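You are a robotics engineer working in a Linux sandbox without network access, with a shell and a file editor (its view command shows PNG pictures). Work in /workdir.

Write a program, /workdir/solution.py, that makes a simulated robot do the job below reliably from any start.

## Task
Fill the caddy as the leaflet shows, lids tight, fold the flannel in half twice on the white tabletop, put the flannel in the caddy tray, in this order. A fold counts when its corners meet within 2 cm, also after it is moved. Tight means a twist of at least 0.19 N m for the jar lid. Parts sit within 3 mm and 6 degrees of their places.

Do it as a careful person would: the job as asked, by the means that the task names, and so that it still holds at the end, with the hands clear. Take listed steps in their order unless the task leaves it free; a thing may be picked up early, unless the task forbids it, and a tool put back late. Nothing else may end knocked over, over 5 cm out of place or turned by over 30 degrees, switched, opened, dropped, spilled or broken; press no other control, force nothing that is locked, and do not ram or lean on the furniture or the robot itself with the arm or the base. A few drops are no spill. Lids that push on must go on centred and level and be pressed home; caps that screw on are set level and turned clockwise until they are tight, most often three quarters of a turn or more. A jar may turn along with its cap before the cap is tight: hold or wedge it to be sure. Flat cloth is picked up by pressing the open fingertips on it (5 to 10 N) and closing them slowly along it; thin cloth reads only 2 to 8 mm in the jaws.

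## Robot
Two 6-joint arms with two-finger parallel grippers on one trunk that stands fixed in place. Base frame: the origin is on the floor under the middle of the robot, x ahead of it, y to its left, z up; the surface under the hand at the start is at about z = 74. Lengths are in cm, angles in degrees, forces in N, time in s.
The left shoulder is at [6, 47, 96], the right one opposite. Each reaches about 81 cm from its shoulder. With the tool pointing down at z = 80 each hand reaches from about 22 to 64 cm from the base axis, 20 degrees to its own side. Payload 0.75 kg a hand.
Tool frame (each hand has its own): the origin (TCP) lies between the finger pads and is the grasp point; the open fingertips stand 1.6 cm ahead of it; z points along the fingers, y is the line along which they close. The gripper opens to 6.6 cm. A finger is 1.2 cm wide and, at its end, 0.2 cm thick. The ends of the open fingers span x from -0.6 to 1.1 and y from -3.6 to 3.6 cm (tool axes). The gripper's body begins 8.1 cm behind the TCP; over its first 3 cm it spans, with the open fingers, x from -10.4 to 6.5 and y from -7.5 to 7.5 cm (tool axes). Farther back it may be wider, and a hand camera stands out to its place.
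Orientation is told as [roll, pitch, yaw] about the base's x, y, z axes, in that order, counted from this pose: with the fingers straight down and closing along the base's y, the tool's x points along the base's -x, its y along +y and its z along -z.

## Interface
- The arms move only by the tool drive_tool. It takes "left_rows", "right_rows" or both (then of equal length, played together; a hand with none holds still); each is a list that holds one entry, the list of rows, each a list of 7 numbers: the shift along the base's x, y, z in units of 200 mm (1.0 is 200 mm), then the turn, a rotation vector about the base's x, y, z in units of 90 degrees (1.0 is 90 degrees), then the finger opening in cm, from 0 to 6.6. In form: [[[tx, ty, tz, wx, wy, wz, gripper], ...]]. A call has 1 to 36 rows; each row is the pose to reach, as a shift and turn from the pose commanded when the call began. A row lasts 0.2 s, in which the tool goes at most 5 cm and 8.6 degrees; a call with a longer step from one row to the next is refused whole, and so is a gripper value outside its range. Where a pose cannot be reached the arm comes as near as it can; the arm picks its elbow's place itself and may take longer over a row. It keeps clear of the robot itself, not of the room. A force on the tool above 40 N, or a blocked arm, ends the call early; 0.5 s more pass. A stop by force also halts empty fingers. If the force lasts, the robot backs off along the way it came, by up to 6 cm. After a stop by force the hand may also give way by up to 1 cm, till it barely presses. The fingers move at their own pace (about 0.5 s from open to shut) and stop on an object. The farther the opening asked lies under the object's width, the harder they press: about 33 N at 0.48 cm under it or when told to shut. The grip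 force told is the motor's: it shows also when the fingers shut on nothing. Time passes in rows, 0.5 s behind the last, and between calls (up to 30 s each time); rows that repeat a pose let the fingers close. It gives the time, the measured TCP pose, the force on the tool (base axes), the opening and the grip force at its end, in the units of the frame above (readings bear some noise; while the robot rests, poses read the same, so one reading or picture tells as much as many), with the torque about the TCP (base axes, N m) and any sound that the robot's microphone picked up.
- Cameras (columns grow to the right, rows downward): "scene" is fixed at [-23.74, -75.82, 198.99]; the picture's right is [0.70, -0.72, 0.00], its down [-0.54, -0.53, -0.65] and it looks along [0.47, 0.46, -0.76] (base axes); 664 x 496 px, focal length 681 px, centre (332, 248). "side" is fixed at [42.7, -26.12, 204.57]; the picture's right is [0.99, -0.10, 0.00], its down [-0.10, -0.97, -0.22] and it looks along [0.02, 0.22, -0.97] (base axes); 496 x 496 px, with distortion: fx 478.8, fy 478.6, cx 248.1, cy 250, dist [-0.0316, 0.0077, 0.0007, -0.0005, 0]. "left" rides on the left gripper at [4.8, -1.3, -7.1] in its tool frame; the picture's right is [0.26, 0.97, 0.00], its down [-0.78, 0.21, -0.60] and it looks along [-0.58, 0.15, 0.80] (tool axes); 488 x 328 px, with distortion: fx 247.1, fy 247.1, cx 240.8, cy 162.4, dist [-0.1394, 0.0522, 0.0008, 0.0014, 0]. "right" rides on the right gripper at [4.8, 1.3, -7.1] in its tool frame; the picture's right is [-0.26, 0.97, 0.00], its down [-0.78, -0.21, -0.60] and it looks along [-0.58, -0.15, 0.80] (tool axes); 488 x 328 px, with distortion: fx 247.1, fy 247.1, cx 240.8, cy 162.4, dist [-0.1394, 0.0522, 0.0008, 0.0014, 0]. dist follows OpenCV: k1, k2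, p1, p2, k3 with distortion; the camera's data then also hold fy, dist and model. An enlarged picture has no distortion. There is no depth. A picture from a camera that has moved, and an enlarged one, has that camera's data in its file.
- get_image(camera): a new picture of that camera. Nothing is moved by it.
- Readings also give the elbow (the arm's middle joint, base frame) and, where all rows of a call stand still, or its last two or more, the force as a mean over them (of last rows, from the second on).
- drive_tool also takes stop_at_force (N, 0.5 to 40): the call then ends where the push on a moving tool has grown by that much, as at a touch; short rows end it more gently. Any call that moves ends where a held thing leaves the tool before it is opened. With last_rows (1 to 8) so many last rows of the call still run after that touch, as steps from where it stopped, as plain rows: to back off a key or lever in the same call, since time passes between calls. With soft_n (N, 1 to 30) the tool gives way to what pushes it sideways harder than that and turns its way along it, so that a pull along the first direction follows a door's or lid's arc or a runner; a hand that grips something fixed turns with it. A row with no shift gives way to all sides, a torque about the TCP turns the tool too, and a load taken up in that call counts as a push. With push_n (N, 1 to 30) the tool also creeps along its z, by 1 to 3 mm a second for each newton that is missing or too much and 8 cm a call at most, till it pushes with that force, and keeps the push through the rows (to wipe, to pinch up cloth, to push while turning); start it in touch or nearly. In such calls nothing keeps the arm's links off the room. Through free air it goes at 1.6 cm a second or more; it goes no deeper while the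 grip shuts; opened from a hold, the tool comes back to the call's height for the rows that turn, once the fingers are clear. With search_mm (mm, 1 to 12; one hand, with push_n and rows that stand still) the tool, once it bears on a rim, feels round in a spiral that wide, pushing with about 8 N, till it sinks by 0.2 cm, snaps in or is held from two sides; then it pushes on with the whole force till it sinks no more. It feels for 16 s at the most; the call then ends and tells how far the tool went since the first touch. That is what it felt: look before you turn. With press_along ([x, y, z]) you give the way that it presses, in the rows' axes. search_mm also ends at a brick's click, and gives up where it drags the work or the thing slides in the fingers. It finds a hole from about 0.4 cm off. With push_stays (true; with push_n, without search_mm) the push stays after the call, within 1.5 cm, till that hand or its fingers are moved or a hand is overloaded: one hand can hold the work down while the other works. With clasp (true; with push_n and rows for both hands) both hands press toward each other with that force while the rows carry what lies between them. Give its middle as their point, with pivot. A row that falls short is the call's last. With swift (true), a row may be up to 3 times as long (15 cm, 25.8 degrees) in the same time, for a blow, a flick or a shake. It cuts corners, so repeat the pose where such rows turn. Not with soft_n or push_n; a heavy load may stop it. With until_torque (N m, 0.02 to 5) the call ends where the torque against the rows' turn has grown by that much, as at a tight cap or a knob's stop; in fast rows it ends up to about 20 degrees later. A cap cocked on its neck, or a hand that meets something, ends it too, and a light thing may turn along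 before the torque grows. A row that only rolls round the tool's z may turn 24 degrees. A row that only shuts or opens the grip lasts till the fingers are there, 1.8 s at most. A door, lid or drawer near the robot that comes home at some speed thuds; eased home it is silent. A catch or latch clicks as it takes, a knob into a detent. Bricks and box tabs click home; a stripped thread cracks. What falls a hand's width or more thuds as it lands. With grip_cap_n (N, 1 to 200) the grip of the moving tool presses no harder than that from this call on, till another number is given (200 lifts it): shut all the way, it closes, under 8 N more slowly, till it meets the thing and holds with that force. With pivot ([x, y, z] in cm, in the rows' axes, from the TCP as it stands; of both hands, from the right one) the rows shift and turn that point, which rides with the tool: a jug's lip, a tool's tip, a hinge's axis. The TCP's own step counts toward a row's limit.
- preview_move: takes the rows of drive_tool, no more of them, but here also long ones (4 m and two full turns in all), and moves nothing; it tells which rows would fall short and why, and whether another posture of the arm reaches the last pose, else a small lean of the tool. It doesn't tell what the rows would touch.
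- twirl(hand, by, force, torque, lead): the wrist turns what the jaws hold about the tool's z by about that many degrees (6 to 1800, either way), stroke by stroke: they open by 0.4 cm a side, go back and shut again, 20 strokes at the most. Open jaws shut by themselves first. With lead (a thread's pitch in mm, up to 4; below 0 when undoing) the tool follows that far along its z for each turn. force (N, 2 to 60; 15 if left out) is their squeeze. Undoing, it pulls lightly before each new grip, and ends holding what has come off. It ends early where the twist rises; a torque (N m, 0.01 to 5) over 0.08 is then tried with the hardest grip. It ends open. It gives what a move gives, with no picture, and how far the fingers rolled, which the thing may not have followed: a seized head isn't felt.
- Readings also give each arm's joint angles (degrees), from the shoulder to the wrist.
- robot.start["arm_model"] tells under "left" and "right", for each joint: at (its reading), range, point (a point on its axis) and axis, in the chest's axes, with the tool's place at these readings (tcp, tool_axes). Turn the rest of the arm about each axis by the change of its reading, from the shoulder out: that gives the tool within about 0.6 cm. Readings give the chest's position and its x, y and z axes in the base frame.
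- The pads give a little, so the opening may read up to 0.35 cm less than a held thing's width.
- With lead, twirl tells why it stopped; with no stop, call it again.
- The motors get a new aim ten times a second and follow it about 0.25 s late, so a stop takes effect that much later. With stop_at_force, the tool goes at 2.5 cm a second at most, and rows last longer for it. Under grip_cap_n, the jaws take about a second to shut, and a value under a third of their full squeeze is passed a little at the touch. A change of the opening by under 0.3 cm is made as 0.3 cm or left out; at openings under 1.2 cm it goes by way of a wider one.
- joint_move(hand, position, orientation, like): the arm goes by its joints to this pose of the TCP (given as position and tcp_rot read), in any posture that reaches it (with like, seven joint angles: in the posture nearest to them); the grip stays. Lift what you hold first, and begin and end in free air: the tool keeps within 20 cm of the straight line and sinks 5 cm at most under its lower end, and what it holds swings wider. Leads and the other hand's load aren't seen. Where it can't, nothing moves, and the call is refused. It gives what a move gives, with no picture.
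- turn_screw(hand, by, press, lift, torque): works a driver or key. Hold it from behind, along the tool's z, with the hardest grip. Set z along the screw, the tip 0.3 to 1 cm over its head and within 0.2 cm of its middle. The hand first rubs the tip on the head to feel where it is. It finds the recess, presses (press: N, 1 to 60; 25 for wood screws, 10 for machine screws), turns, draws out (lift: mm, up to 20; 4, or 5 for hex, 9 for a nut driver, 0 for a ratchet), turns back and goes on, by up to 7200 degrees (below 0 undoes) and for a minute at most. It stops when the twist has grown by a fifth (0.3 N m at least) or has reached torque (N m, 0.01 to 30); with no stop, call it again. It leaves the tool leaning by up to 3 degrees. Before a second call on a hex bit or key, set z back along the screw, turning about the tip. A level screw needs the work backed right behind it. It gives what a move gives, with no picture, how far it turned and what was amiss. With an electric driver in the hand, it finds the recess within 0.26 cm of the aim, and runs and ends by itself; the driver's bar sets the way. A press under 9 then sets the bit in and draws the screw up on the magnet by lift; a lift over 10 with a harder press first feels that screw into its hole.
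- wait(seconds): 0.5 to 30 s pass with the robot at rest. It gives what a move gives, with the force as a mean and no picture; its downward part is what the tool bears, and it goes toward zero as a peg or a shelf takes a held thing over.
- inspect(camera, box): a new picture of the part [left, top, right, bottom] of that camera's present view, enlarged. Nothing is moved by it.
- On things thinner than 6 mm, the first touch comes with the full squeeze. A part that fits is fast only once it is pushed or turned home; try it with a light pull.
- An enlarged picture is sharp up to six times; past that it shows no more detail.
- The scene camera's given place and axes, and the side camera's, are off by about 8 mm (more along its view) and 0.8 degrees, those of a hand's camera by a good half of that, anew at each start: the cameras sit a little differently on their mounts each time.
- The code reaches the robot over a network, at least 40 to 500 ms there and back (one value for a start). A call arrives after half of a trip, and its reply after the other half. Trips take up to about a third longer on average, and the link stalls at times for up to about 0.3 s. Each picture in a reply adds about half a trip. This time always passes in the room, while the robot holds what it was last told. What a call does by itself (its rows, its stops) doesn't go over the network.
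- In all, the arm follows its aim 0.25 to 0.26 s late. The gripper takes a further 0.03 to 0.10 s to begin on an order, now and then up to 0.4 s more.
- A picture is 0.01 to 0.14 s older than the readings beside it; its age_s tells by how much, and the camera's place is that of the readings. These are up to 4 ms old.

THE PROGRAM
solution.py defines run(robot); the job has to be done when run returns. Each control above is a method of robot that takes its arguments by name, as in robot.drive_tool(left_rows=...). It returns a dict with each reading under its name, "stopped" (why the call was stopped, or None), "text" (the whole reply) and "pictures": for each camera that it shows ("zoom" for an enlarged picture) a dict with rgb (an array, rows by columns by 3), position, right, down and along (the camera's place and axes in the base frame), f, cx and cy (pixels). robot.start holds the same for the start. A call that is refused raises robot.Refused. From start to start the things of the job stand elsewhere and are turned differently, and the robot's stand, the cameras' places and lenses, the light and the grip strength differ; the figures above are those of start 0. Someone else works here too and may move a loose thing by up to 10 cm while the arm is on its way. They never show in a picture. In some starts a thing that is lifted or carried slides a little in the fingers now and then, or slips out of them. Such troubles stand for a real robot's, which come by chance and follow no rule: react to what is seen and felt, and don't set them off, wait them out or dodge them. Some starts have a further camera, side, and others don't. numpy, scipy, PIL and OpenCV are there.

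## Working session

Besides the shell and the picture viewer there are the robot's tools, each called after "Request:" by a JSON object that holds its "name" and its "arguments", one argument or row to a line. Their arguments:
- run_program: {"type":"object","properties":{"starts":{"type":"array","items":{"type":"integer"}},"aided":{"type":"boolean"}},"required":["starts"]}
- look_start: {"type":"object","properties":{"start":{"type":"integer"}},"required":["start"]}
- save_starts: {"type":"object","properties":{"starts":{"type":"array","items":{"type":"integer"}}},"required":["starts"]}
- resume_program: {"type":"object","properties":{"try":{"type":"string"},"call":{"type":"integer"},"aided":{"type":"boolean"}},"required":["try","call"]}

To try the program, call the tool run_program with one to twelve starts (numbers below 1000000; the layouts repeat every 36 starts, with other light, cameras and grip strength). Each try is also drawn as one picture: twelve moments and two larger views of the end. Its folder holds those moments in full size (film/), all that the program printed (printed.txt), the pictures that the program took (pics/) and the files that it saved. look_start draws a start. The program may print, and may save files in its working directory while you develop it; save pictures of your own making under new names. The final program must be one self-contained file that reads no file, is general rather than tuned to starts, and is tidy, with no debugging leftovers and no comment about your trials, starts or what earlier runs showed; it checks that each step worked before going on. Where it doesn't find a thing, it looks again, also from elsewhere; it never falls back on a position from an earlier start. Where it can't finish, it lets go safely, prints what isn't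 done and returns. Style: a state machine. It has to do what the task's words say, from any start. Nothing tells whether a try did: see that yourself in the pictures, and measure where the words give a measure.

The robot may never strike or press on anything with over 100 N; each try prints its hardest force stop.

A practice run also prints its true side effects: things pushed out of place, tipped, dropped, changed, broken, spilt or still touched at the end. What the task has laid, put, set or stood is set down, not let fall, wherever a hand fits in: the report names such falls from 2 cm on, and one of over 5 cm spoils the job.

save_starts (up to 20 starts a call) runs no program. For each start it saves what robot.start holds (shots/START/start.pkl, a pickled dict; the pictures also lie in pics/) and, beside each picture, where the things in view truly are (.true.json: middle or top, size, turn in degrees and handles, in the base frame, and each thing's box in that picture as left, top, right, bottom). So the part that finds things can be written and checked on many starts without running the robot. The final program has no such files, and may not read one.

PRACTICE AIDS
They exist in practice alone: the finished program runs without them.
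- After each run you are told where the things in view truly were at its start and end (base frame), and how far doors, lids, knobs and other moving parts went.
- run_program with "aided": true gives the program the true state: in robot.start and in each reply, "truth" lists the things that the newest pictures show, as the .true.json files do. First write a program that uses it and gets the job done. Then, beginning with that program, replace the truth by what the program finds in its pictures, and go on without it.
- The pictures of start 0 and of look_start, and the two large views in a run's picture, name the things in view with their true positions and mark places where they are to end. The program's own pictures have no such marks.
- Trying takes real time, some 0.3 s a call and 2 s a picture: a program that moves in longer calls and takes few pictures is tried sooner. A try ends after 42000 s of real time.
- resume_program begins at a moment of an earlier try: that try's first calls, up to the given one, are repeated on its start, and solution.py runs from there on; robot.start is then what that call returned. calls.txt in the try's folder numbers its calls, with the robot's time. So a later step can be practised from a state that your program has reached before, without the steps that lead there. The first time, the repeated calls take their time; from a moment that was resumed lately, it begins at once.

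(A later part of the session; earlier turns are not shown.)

```bash
cd /workdir && wc -l src/* && cat src/75_folding.py
```

```text
    16 src/00_head.py
    92 src/10_geometry.py
    48 src/15_kinematics.py
   250 src/20_arm.py
   227 src/30_view.py
   114 src/35_caddy.py
   129 src/37_parts.py
   142 src/40_eyes.py
   134 src/50_bench.py
   117 src/55_scout.py
   206 src/60_handling.py
   149 src/62_fitting.py
   100 src/70_outline.py
   287 src/72_touch.py
   249 src/75_folding.py
   138 src/77_stowing.py
   190 src/90_job.py
  2588 total
# ---------------------------------------------------------------- folding the flannel

AHEAD = np.array([1.0, 0.0, 0.0])
ASIDE = np.array([0.0, 1.0, 0.0])
HALF_SHEET = SHEET / 2


def edge_rotation(inward, lean, camera_inside):
    """The fingers close along an edge of the flannel and lean toward its inside."""
    return hand_rotation(heading(-inward if camera_inside else inward), math.radians(lean), heading(inward))


class Folder(Toucher):
    """Makes the first fold by pinching up the middle line, and the second by turning one end over like a page."""

    LINES = np.arange(1.0, 24.0, 1.0)
    STRIP_X = 46.5
    # The left fingertip's way from the strip's corner, along and across the strip; it raises the fold at the last point.
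    UNDER_FOLD = ((7.8, -1.2), (6.8, 1.7), (2.2, 4.2), (2.2, 2.7), (3.7, 3.5))
    # The way of the strip's end while it is turned over. For the left hand, then for the right one: how far the
    # fingertips are from the far end, their height, the hand's lean to its own side, and how far it trails.
    LIFTED = (28.7, 6.5, 60, 50, 28.4, 5.6, 8, 38)
    DRAWN = (21.0, 10.8, 60, 35, 22.0, 10.0, 8, 15)
    RISING = (DRAWN, (17.0, 10.8, 60, 0, 17.0, 10.0, 18, 0), (12.5, 8.9, 59, -25, 12.2, 7.9, 23, 0))
    SINKING = (RISING[-1], (8.6, 7.3, 58, -42, 8.1, 6.3, 26, 0), (3.1, 2.6, 54, -80, 3.8, 2.2, 30, 0),
               (2.1, 0.8, 50, -90, 2.9, 0.8, 30, 0))
    # How far the open corners are to stand out beside the right fingertip, and how far from the strip's open side
    # the left and the right fingertips are when the end is laid down.
    OVERHANG = 2.2
    insets = (12.0, 2.0)
    MISS = 1.0

    def sheet_place(self):
        """Where the open flannel is to lie for the first fold."""
        def demands(sheet):
            pinches = {arm: resting_at(edge_rotation(sheet.inward(side), 14, False), sheet.spot(side, 2.5))
                       for arm, side in zip(self.rig.arms, (LEFT, RIGHT))}
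            tracks = self.sheet_tracks(sheet, {arm: carry(pose, TIP) for arm, pose in pinches.items()})
            sweep = sheet.middle - 5 * AHEAD + 16.7 * with_height(circle(24), 0.0)
            return ({arm: [pinches[arm], *tracks[arm][::-4], *tracks[arm][:2]] for arm in tracks},
                    np.vstack([sheet.border, sweep]))

        options = [Outline.placed(x, y, 0, SHEET, SHEET) for y in self.LINES for x in (42.0, 40.4)]
        return self.first_fit(options, demands, "fold the flannel")

    def spread(self, sheet, goal):
        """Draw the open flannel to its place by the near corners, stretching it flat."""
        x, y = 3.0 - sheet.depth / 2, sheet.sides[NEAR] / 2 - 2.5
        self.drag(sheet, goal, {self.rig.left: (x, y, -90, 10), self.rig.right: (x, -y, 90, 10)}, 2.0,
                  float(np.clip((SHEET - sheet.sides[NEAR]) / 2 + 0.3, 0.3, 1.3)))

    def sheet_tracks(self, sheet, held):
        hang, apart = HALF_SHEET - 1.7, length(held[self.rig.left] - held[self.rig.right])
        knots = [(hang + 7, hang + 3.5, 20), (hang + 7, hang + 0.5, 14), (hang + 5.5, hang - 1.5, 10),
                 (hang - 1, hang - 3, 3), (6, 5.5, 0), (1.5, 0.3, 0), (0, 0.3, 0)]
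        end = sheet.middle - 12 * AHEAD
        return {arm: lay_track(edge_rotation(-sign * ASIDE, 14, False),
                               at_height(end + sign * apart / 2 * ASIDE, held[arm][2] + 0.35), -AHEAD, knots,
                               (1, 2, 6, 7, 7, 1))
                for arm, sign in zip(self.rig.arms, (1, -1))}

    def fold_sheet(self, sheet):
        """The first fold: each hand pinches up one end of the middle line. Returns where the strip should lie."""
        left, right = self.rig.arms
        sides = {left: LEFT, right: RIGHT}
        self.come_over({arm: resting_at(edge_rotation(sheet.inward(side), 14, False), sheet.spot(side, 2.5) + 13 * UP)
                        for arm, side in sides.items()}, 4.0)
        spots = {arm: self.look_down(arm, sheet, (side, NEAR, FAR)).spot(side, 2.5) for arm, side in sides.items()}
        outward = {arm: unit(spots[arm] - spots[self.rig.other(arm)]) for arm in spots}
        rotations = {arm: edge_rotation(-outward[arm], 14, False) for arm in spots}
        hold, held = self.land({arm: (rotations[arm], spots[arm] + 0.1 * UP) for arm in spots}, 4.0, 7.0,
                               {arm: 0.3 * outward[arm] for arm in spots})
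        self.shut(hold)
        dbg('PINCH1', left.width, right.width)  #dbg
        self.check_layers(2, left, right)
        self.rig.move_all({arm: resting_at(rotations[arm], held[arm] + (HALF_SHEET + 1.8) * UP) for arm in held}, 1.5)
        self.check_layers(2, left, right)
        tracks = self.sheet_tracks(sheet, held)
        self.rig.move_all({arm: track[0] for arm, track in tracks.items()}, 1.5)
        self.lay({arm: track[1:] for arm, track in tracks.items()}, -AHEAD)
        return Outline.placed(sheet.middle[0] - 6.3, sheet.middle[1], 0, HALF_SHEET, SHEET)

    @staticmethod
    def entry(strip):
        """The right hand's heading, and its fingertip's way in under the raised end and along to the open corners."""
        corner, along, across = strip.corners[1], strip.inward(RIGHT), strip.inward(NEAR)
        return unit(along - 0.1 * across), np.array([corner + a * along + c * across
                                                      for a, c in ((-0.6, 7.2), (2, 6.8), (3, 8), (3, 10.7))])

    def page_poses(self, strip, knot):
        """Both hands with the strip's near end in their fingers, at a knot of its way to the far end."""
        left, right = self.rig.arms
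        corner, back = at_height(strip.corners[3], TABLE_Z), strip.inward(LEFT)
        across = np.cross(UP, back)
        return {left: fingertips_at(edge_rotation(across, knot[2], True) @ rot_z(math.radians(knot[3])),
                                    corner + knot[0] * back + knot[1] * UP - self.insets[0] * across),
                right: fingertips_at(turn(across * math.radians(knot[7])) @ edge_rotation(-across, knot[6], False),
                                     corner + knot[4] * back + knot[5] * UP - self.insets[1] * across)}

    def page_demands(self, strip):
        turning = [self.page_poses(strip, knot) for knot in (*self.RISING, *self.SINKING)]
        turning.append({arm: shifted(pose, -4.5 * strip.inward(LEFT)) for arm, pose in turning[-1].items()})
        return {arm: [both[arm] for both in turning] for arm in self.rig.arms}

    def drawn_back(self, strip):
        """The places to which the strip may be drawn back, so that both hands reach its far end."""
        return [Outline(strip.corners + (strip.spot(LEFT, 0.0)[0] - x) * strip.inward(LEFT))
                for x in (51, 49.5, 48, 46.5, 45)]

    def strip_place(self):
        """Where the strip is to lie, lengthwise and with its fold on the left, for the second fold."""
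        def demands(strip):
            way, points = self.entry(strip)
            poses = self.page_demands(self.drawn_back(strip)[-2])
            poses[self.rig.right] += [self.spatula(way, point, Arm.OPEN, 54) for point in points[::3]]
            poses[self.rig.right].append(resting_at(*self.pinning_place(strip)))
            return poses, strip.border

        options = [Outline.placed(self.STRIP_X, y, -90, HALF_SHEET, SHEET) for y in self.LINES - 1]
        return self.first_fit(options, demands, "fold the flannel again")

    def turn_strip(self, strip, goal):
        self.drag(strip, goal, {self.rig.left: (0, 8, 0, 28), self.rig.right: (0, -11, 90, 18)}, 1.5, 0.35)

    @staticmethod
    def pinning_place(strip):
        """How and where the right hand bears on the strip while the left one gets under its fold."""
        along, across = strip.inward(RIGHT), strip.inward(NEAR)
        return (hand_rotation(heading(-across), math.radians(30)),
                strip.corners[1] + 7.0 * along + 8.0 * across + 0.2 * UP)

    def slide_fingers(self, arm, hold, width):
        self.play({arm: [hold[arm]] * 8}, {arm: np.linspace(arm.grip, width, 7)[1:]})

    def steps_from_arch(self, hold, points):
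        """The left fingertip's steps through the points, once the right hand has spread the arch flat again."""
        spy_slide(self, self.rig.left)  #dbg
        self.slide_fingers(self.rig.right, hold, Arm.OPEN)
        yield from np.diff(points, axis=0)

    def corner_seen(self, origin, axes, expected):
        """Where the right camera sees a corner on the origin's level, along two axes that point out of the corner."""
        view = self.eyes.look("right")
        cloth = cv2.morphologyEx(np.uint8(view.material("purple") > 0.5), cv2.MORPH_OPEN, np.ones((3, 3), np.uint8))
        places = (view.on_level(np.argwhere(cloth)[:, ::-1], origin[2]) - origin) @ np.transpose(axes)
        places = places[length(places - expected) < 4.5]
        if not len(places):
            raise Trouble("the flannel's open corners are not in sight")
        dbg('CORNER', places[(places @ (1.0, 0.35)).argmax()])  #dbg
        return places[(places @ (1.0, 0.35)).argmax()]

    def steps_to_corner(self, along, across):
        """The steps that take the right fingertip, under the strip's end, up to the open corners."""
        left, right = self.rig.arms
        for _ in range(4):
            tip = min((carry(right.pose, TIP + (0, side * right.width / 2, 0)) for side in (-1, 1)), key=lambda p: p[2])
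            overhang = self.corner_seen(at_height(tip, TABLE_Z + 2.3), (-along, across), (2.8, self.OVERHANG))[1]
            if overhang < self.OVERHANG + 0.4:
                break
            yield min(0.8 * (overhang - self.OVERHANG), 1.2) * across
        inset = 0.75 * np.clip(overhang, 0.0, self.OVERHANG + 0.4) - 0.25
        self.insets = (inset + length(left.tip - tip) + 0.4, inset)

    def take_end(self, strip):
        """Take both layers of the strip's near end by their faces; returns the strip as last seen.

        The left hand gets under the first fold and raises it, so that the right one can get under the open corners.
        It goes in through an arch, which the right fingers push up across the strip.
        """
        rig, (left, right) = self.rig, self.rig.arms
        along, across = strip.inward(RIGHT), strip.inward(NEAR)
        self.come_over({left: spatula_at(across, strip.corners[1] + 4 * along + 14 * UP, 5.0, 24),
                        right: shifted(resting_at(*self.pinning_place(strip)), 14 * UP + 6.5 * across)}, 5.0)
        strip = self.look_down(left, strip, (RIGHT, NEAR, FAR))
        spy_fold(self, 'begin')  #dbg
        along, across = strip.inward(RIGHT), strip.inward(NEAR)
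        points = strip.corners[1] + np.array(self.UNDER_FOLD) @ [along, across]
        rig.move(left, spatula_at(across, points[0] + 8 * UP, 5.0, 52))
        hold, _ = self.land({right: self.pinning_place(strip)}, 5.8, 5.0)
        self.slide_fingers(right, hold, 3.2)
        self.slip_under(left, across, points[:2], 5.0, 58, 1.0, self.steps_from_arch(hold, points[1:-1]))
        self.flatten_grip(left, across, 2)
        self.rise(hold, 5.0)
        spy_fold(self, 'grip', left)  #dbg
        self.check_layers(2, left)
        way, entry = self.entry(strip)
        rig.move(right, spatula_at(way, entry[0] + 6 * across + 11 * UP, 5.0, 35))
        rig.move(left, spatula_at(across, at_height(points[-1], TABLE_Z + 5.5), 0.0, 52), pace=1.0)
        spy_fold(self, 'ramp', left)  #dbg
        self.slip_under(right, way, entry, Arm.OPEN, 54, onward=self.steps_to_corner(along, across))
        spy_fold(self, 'clamp', right)  #dbg
        dbg('INSETS', *self.insets)  #dbg
        self.check_layers(2, left, right)
        return strip

    def turn_page(self, strip, knots, counts):
        left, right = self.rig.arms
        poses = [self.page_poses(strip, knot) for knot in between(knots, counts)[1:]]
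        self.rig.follow({arm: [arm.joints_for(both[arm]) for both in poses] for arm in (left, right)}, touching=True)
        self.check_layers(2, left, right)

    def lay_page(self, strip, amends):
        """Lower the turned end onto the far end, beyond it by the amends.

        Returns the strip as aimed at, and by how much the open corners would fall short of those below.
        """
        rig, right = self.rig, self.rig.right
        strip = Outline(self.look_down(right, strip, (LEFT,), 9.0).corners + amends)
        spy_fold(self, 'seen', strip)  #dbg
        rig.move_all(self.page_poses(strip, self.SINKING[0]), 0.8, touching=True)
        self.turn_page(strip, self.SINKING, (4, 8, 4))
        spy_fold(self, 'laid', self.page_poses(strip, self.SINKING[-1]))  #dbg
        axes = np.array([-strip.inward(LEFT), np.cross(UP, strip.inward(LEFT))])
        wanted = np.array([4.0, self.insets[1] + 0.35])
        return strip, (self.corner_seen(right.tip - UP, axes, wanted) - wanted) * (1.0, 0.6) @ axes

    def fold_strip(self, strip):
        """The second fold; the end is raised and laid anew if its corners miss. Returns where the packet should lie."""
        strip = self.take_end(strip)
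        self.rig.move_all(self.page_poses(strip, self.LIFTED), 1.0, touching=True)
        strip = self.first_fit(self.drawn_back(strip), lambda option: (self.page_demands(option), []),
                               "turn the flannel's end over", ((42, -1.0), (30, -1.0), (12, -3.0)))
        self.rig.move_all(self.page_poses(strip, self.DRAWN), 1.0, touching=True)
        spy_fold(self, 'back')  #dbg
        self.turn_page(strip, self.RISING, (6, 5))
        strip, miss = self.lay_page(strip, 0.0)
        if length(miss) > self.MISS and self.fits(self.page_demands(Outline(strip.corners + miss)), [], 20, -3.0):
            self.turn_page(strip, self.SINKING[::-1], (4, 8, 4))
            strip, _ = self.lay_page(strip, 0.8 * np.clip(miss, -1.5, 1.5))
        self.let_page_go(-strip.inward(LEFT))
        spy_fold(self, 'end')  #dbg
        return Outline.placed(*strip.spot(LEFT, HALF_SHEET / 2)[:2], math.degrees(heading(-strip.inward(LEFT))),
                              HALF_SHEET, HALF_SHEET)

    def let_page_go(self, along):
        """The left hand draws its finger out sideways; the right one opens, tips its corners over and pats them."""
        rig, (left, right) = self.rig, self.rig.arms
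        aside, begin = np.cross(UP, along), left.pose
        upper, widths = begin[:3, 1] * np.sign(begin[2, 1]), [1.0, 1.5] + [2.0] * 7
        rig.play({left: left.commands([left.joints_for(shifted(begin, width / 2 * upper + 0.7 * max(k - 2, 0) * aside))
                                       for k, width in enumerate(widths)])}, {left: widths})
        spy_fold(self, 'L')  #dbg
        begin, widths = right.pose, [1, 2, 3, 4, 5, 6]
        poses = [shifted(begin, 0.25 * min(k, 5) * UP + 0.5 * (k + 1) * along) for k in range(9)]
        poses += [shifted(begin, height * UP + 4.7 * along - 0.3 * aside) for height in (0.9, 0.5, 0.1, 0.1, 0.7, 1.5)]
        rig.play({right: right.commands([right.joints_for(pose) for pose in poses])}, {right: widths})
        spy_fold(self, 'R')  #dbg
        rig.move_all({arm: shifted(arm.pose, 7 * UP + sign * 2 * aside - along)
                      for arm, sign in ((left, 1), (right, -1))}, 1.5)
```

```bash
cd /workdir && cat src/72_touch.py
```

```text
# ---------------------------------------------------------------- fingertips on cloth

def fingertips_at(rotation, point):
    return frame(rotation, point - rotation @ TIP)


def resting_at(rotation, point):
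    """The hand's pose with the lower edge of its fingertips on the point's level."""
    return fingertips_at(rotation, point + 0.6 * abs(rotation[2, 0]) * UP)


def spatula_at(way, point, width, lean):
    """The hand lies low, pointing along a way, with its lower fingertip at the point."""
    rotation = hand_rotation(heading(way) + math.pi / 2, math.radians(lean), heading(way))
    return fingertips_at(rotation, point + (width / 2 + 0.15) * rotation[:, 1] * np.sign(rotation[2, 1]))


def between(knots, counts):
    """Even steps from each knot to the next, so many each time; the last knot is the last step."""
    return np.vstack([np.linspace(a, b, count, endpoint=False) for a, b, count in zip(knots, knots[1:], counts)]
                     + [knots[-1]])


def lay_track(rotation, end, way, knots, counts):
    """Poses that lay hanging cloth along a way, so many from each knot (distance before the end, height, lean) on."""
    return [fingertips_at(turn(np.cross(-way, UP) * math.radians(lean)) @ rotation, end - before * way + height * UP)
            for before, height, lean in between(knots, counts)]


def jaws_on(layers):
    """The least and the most that the jaws read on so many layers lying flat."""
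    return 0.03 + 0.055 * layers, 0.28 + 0.05 * layers


class Toucher:
    """Finds the flannel, and lands on it, drags, pinches and lays it."""

    MARGINS = ((36, 1.5), (30, 0.8), (20, 0.3))

    def __init__(self, rig, eyes, bench, scout):
        self.rig, self.eyes, self.bench, self.scout = rig, eyes, bench, scout

    def border_from_above(self, places, level):
        points = [np.zeros((0, 3))]
        for x, y in places:
            arms = self.rig.arms if y > -6 else self.rig.arms[::-1]
            view = self.scout.overlook(arms[0], x, y, 30.0) or self.scout.overlook(arms[1], x, y, 30.0)
            if view:
                points.append(cloth_border(view, level))
        return np.vstack(points)

    def find(self, expected, level=TABLE_Z + 0.2):
        """The flannel's outline; it is looked for where it is expected, then all over the table."""
        guess, seen = expected, 0.0
        for attempt in range(4):
            (x, y), reach = guess.middle[:2], np.ptp(guess.corners[:, 0]) / 2
            places = [(x - 1, y)] if reach < 10 and not attempt else [(x - 0.7 * reach, y), (x + 0.55 * reach, y)]
            points = self.border_from_above(places, level)
            if len(points) < 60 or attempt == 2:
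                points = self.border_from_above([(30, 12), (43, 12), (55, 12), (40, 38), (42, -22)], level)
            if len(points) >= 60:
                corners, seen = fit_sides(box_around(points, expected.forward), points)
                guess = Outline(corners)
                spy_outline(self, guess, seen, points)  #dbg
                if seen.min() > 0.3 and seen.mean() > 0.68 and guess.sides.min() > 0.4 * SHEET:
                    return guess
        raise Trouble("the flannel's outline is not in sight")

    def look_down(self, arm, outline, sides, depth=SHEET):
        """The outline, corrected by what the hand's camera shows of these sides, within that depth of the first."""
        points = cloth_border(self.eyes.look(arm.side), outline.corners[0, 2])
        points = points[(points - outline.spot(sides[0], 0.0)) @ outline.inward(sides[0]) < depth]
        corners, seen = fit_sides(outline.corners, points, (3.5, 2.0, 0.8, 0.4))
        dbg('DOWN', arm.side, seen, length(corners - outline.corners))  #dbg
        if seen[list(sides)].min() < 0.06:
            raise Trouble("the flannel is not where it was")
        return Outline(corners)

    def fits(self, poses, cloth, elbow, gap):
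        """Whether the hands reach their poses ({arm: poses}), and they and the cloth's points keep clear of things."""
        obstacles, to_caddy = self.bench.obstacles(), inverse(self.eyes.caddy)
        return (all((np.abs(carry(to_caddy, point)[:2]) - CADDY_HALF).max() > gap / 2 for point in cloth)
                and all(arm.reaches(pose, elbow, 125.0) for arm in poses for pose in poses[arm])
                and all(hand_gap(carry(inverse(pose), obstacles), 6.0) > gap
                        and self.bench.room_gap(pose) > -4 * (pose[0, 3] > 45) for arm in poses for pose in poses[arm]))

    def first_fit(self, options, demands, purpose, margins=MARGINS):
        """The first option with room for the hands and the cloth; demands(option) gives their poses and points."""
        for elbow, gap in margins:
            for option in options:
                if self.fits(*demands(option), elbow, gap):
                    return option
        raise Trouble(f"there is no room to {purpose}")

    def come_over(self, goals, grip=None):
        """Bring the hands to poses above the flannel, passing over the caddy's things."""
        rig = self.rig
        if len(goals) == 1:
            self.scout.park(rig.other(*goals))
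        low = {arm: shifted(arm.pose, (Scout.TRAVEL_Z - arm.place[2]) * UP) for arm in goals
               if arm.place[2] < Scout.TRAVEL_Z - 1}
        if low:
            rig.move_all(low)
        rig.move_all({arm: shifted(pose, max(Scout.TRAVEL_Z - pose[2, 3], 0) * UP) for arm, pose in goals.items()},
                     4.0, grip)

    def land(self, places, width, force, pulls=None):
        """Set the open fingertips down at their places ({arm: (rotation, point)}) and bear on them.

        Returns the commands that keep up the force, and the points touched.
        """
        rig = self.rig
        poses = {arm: resting_at(*place) for arm, place in places.items()}
        rig.move_all({arm: shifted(pose, 2.5 * UP) for arm, pose in poses.items()}, grip=width)
        rig.move_all({arm: shifted(pose, 0.9 * UP) for arm, pose in poses.items()}, 1.0)
        for height in (0.8, 0.7, 0.6):
            if max(length((arm.place - pose[:3, 3])[:2]) for arm, pose in poses.items()) > 0.07:
                rig.follow({arm: arm.line(shifted(pose, height * UP), 1.0, least=3) for arm, pose in poses.items()})
        paths = {arm: arm.line(pose, 0.3, least=3) for arm, pose in poses.items()}
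        down = {arm: arm.commands(path) for arm, path in paths.items()}
        self.play({arm: rows + [arm.pressing(rows[-1], f) for f in (2, 4, 5)] for arm, rows in down.items()})
        touched, commands = {}, {}
        for arm, (rotation, point) in places.items():
            point = at_height(point, arm.lowest)
            touched[arm] = point + (pulls[arm] if pulls else 0)
            here, there = (arm.joints_for(resting_at(rotation, p)) for p in (point, touched[arm]))
            middle, half = arm.slack(here)
            base = here + middle + half * np.sign(paths[arm][-1] - paths[arm][0])
            commands[arm] = [arm.pressing(base + (there - here) * part, f)
                             for part, f in ((0.5, 5), (1, 5), (1, (5 + force) / 2), (1, force))]
        self.play(commands)
        return {arm: rows[-1] for arm, rows in commands.items()}, touched

    def play(self, commands, grips=None):
        stop = self.rig.play(commands, grips)
        if stop:
            raise Trouble(stop)

    def shut(self, hold, rows=2):
        """Close the fingers slowly, each step taking that many rows, while the arms keep their commands."""
        for _ in range(4):
            widths = {arm: np.append(np.repeat(np.arange(min(arm.grip, arm.width + 0.1) - 0.33, 0.2, -0.33), rows),
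                                     [0.0] * 3) for arm in hold}
            count = max(len(some) for some in widths.values())
            if not self.rig.play({arm: [hold[arm]] * count for arm in hold}, widths):
                return

    def rise(self, hold, height):
        """Ease the force off and lift the hands straight up."""
        paths = {arm: arm.commands(arm.line(shifted(arm.pose, (height + 0.1) * UP), max(0.4, height / 4), least=3))
                 for arm in hold}
        self.play({arm: list(np.linspace(hold[arm], path[0], 4)[1:-1]) + path for arm, path in paths.items()})

    def spatula(self, way, point, width, lean):
        """The low-lying hand's pose, steeper than that lean where the robot's own platform is close behind it."""
        while lean > 30 and self.bench.room_gap(spatula_at(way, at_height(point - 0.4 * way, TABLE_Z), width, lean)) < -8:
            lean -= 1
        return spatula_at(way, point, width, lean)

    def slip_under(self, arm, way, points, width, lean, force=0.0, onward=()):
        """Slide the lower fingertip along the table through the points, and close on the cloth that lies on it.

        Before it closes it slides on by each of the onward steps; they may be made up one by one.
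        """
        rig = self.rig

        def pose(point, z, opening=width, leaning=lean):
            return self.spatula(way, at_height(point, z), opening, leaning)

        def slide(knots):
            steps = between(knots, np.ceil(length(np.diff(knots, axis=0)) / 0.42).astype(int))
            rows = arm.commands([arm.joints_for(pose(step, level)) for step in steps])
            forces = np.interp((steps - points[0]) @ way, (2.0, 3.5), (force, -1.0))
            stop = rig.play({arm: [arm.pressing(*row) for row in zip(rows, forces)] + rows[-1:]})
            dbg('SLID', arm.side, arm.force, pose(knots[-1], level)[:3, 3] - arm.place)  #dbg
            if stop or length(pose(knots[-1], level)[:3, 3] - arm.place) > 2.0:
                raise Trouble("the fingertip does not slide on the table")
            return knots[-1]

        rig.move(arm, pose(points[0], TABLE_Z + 8, leaning=lean - 6), pose(points[0], TABLE_Z + 1.2), grip=width)
        rig.follow({arm: arm.line(pose(points[0], TABLE_Z + 0.6), 1.0, least=3)})
        rig.press(arm, pose(points[0], TABLE_Z - 0.15), 4.0, 0.3)
        level = arm.lowest
        end = slide(points)
        for step in onward:
            end = slide([end, end + step])
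        spy_slide(self, arm)  #dbg
        parts = np.linspace(1, 0, 9)[1:]
        commands = arm.commands([arm.joints_for(pose(end, level + 0.45 - 0.3 * part, part * width,
                                                     49 + (lean - 49) * part)) for part in parts])
        if rig.play({arm: commands + commands[-1:] * 2}, {arm: parts * width}):
            self.shut({arm: commands[-1]})
        dbg('SCOOP', arm.side, level - TABLE_Z, arm.width)  #dbg

    def flatten_grip(self, arm, way, layers):
        """Where the fold stands curled up between the jaws, open them a little to let it unroll, and close again."""
        for _ in range(3):
            if arm.width > jaws_on(layers)[1] - 0.02:
                self.rig.move(arm, shifted(arm.pose, 0.7 * UP), pace=1.0, touching=True)
                self.rig.set_grip(arm, 1.6, 4)
                self.rig.move(arm, shifted(arm.pose, -0.4 * way), pace=1.0, touching=True)
                self.shut({arm: arm.q + arm.lag}, 1)
                dbg('AGAIN', arm.side, arm.width)  #dbg

    @staticmethod
    def check_layers(layers, *arms):
        least, most = jaws_on(layers)
        if not all(least < arm.width < most for arm in arms):
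            raise Trouble("the fingers do not hold the flannel as meant")

    def drag(self, outline, goal, hands, width, stretch=0.0):
        """Slide the flannel to a goal; hands: {arm: (x, y, yaw, lean)} in the flannel's own axes."""
        begin, end = table_values(outline.pose), table_values(goal.pose)
        end[2] = begin[2] + math.degrees(wrap(math.radians(end[2] - begin[2])))

        def track(arm, option, count, level=outline.corners[0, 2]):
            (x, y, yaw, lean), (twist, more, share) = hands[arm], option
            rotation = hand_rotation(math.radians(yaw + twist), math.radians(lean + more))
            return [table_pose(*(begin + (end - begin) * part))
                    @ resting_at(rotation, np.array([x, share * y + np.sign(y) * stretch * part, level - TABLE_Z]))
                    for part in np.linspace(0, 1, count)]

        def effort(option):
            return abs(option[0]) / 30 + option[1] / 10 + 6 * (1 - option[2])

        options = list(itertools.product((0, -25, 25, -50, 50, -90, 90), (0, 10, 20, 30), (1.0, 0.65)))
        tracks = [{option: track(arm, option, 5) for option in options} for arm in hands]
        usable = [[option for option in options if self.fits({arm: some[option]}, [], *self.MARGINS[-1])]
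                  for arm, some in zip(hands, tracks)]
        choices = ([some[option] for some, option in zip(tracks, choice)] + [choice] for choice in
                   sorted(itertools.product(*usable), key=lambda choice: sum(map(effort, choice))))
        choices = [choice for choice in itertools.islice(choices, 400) if len(hands) == 1 or all(
            hand_gap(carry(inverse(one) @ other, HAND_SKIN), width) > 1.0 for one, other in zip(*choice[:2]))]
        chosen = dict(zip(hands, self.first_fit(choices, lambda choice: (dict(zip(hands, choice)), []),
                                                "drag the flannel")[-1]))
        dbg('DRAG', begin, end, list(chosen.values()))  #dbg
        first = {arm: track(arm, option, 1)[0] for arm, option in chosen.items()}
        self.come_over(first, width)
        _, touched = self.land({arm: (pose[:3, :3], at_height(carry(pose, TIP), outline.corners[0, 2]))
                                for arm, pose in first.items()}, width, 5.0)
        count = 8 + int(length(end[:2] - begin[:2]) / 1.5 + abs(end[2] - begin[2]) / 7)
        commands = {arm: [arm.pressing(command, 4.5) for command in
                          arm.commands([arm.joints_for(pose) for pose in track(arm, option, count, touched[arm][2])])]
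                    for arm, option in chosen.items()}
        self.play(commands)
        self.rise({arm: rows[-1] for arm, rows in commands.items()}, 4.0)

    def strip_off(self, arm, middle):
        """Draw the part in a hand off the flannel, which the other hand holds back in case it clings."""
        other, way = self.rig.other(arm), unit(at_height(arm.place, TABLE_Z) - middle)
        outward = other.bearing(middle)
        places = [(hand_rotation(outward + twist, math.radians(15), outward), middle - back * toward(outward))
                  for back in (0, 3, 6, 9) for twist in np.radians([0, -30, 30])]
        places = [place for place in places
                  if hand_gap(carry(inverse(resting_at(*place)) @ arm.pose, HAND_SKIN), Arm.OPEN) > 4.0]
        place = self.first_fit(places, lambda place: ({other: [resting_at(*place)]}, []), "hold the flannel back")
        self.scout.travel(other, shifted(resting_at(*place), 5 * UP))
        hold, _ = self.land({other: place}, 4.0, 16.0)
        self.rig.move(arm, shifted(arm.pose, 0.6 * UP), shifted(arm.pose, 1.5 * UP + 4 * way), pace=0.6, touching=True)
        spy_strip(self, arm)  #dbg
        self.rise(hold, 5.0)
        self.scout.park(other)

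    def lay(self, tracks, way):
        """Lay what hangs from the hands along their tracks, open the fingers and lift them off."""
        rig = self.rig
        rig.follow({arm: arm.line(track[0], 1.5) + [arm.joints_for(pose) for pose in track]
                    for arm, track in tracks.items()})
        widths = [1, 2, 3, 4, 5, 6, 6]
        rig.play({arm: arm.commands([arm.joints_for(shifted(track[-1], width * (0.1 * UP + 0.35 * way)))
                                     for width in widths]) for arm, track in tracks.items()},
                 dict.fromkeys(tracks, widths))
        rig.move_all({arm: shifted(arm.pose, 7 * UP + 1.5 * way) for arm in tracks}, 1.5)

    def put_down(self):
        """Lower cloth that is still in the fingers onto what lies below, let go and draw the fingers out."""
        holding = [arm for arm in self.rig.arms if arm.grip < 0.5]
        if holding:
            over_caddy = min((np.abs(carry(inverse(self.eyes.caddy), arm.tip)[:2]) - CADDY_HALF).max()
                             for arm in holding) < 8
            drop = max(min(arm.tip[2] for arm in holding) - TABLE_Z - (4.0 if over_caddy else 1.0), 0)
            self.rig.play({arm: arm.commands(arm.line(shifted(arm.pose, -drop * UP), 1.2)) for arm in holding},
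                          stop_at_force=15)
            self.rig.play({arm: [arm.q + arm.lag] * 3 for arm in holding}, dict.fromkeys(holding, [0.7, 1.4, 2.0]))
        low = [arm for arm in self.rig.arms if arm.tip[2] < TABLE_Z + 5]
        if low:
            self.rig.move_all({arm: shifted(arm.pose, 2.2 * UP - 4 * arm.pose[:3, 2]) for arm in low}, 1.0)
```

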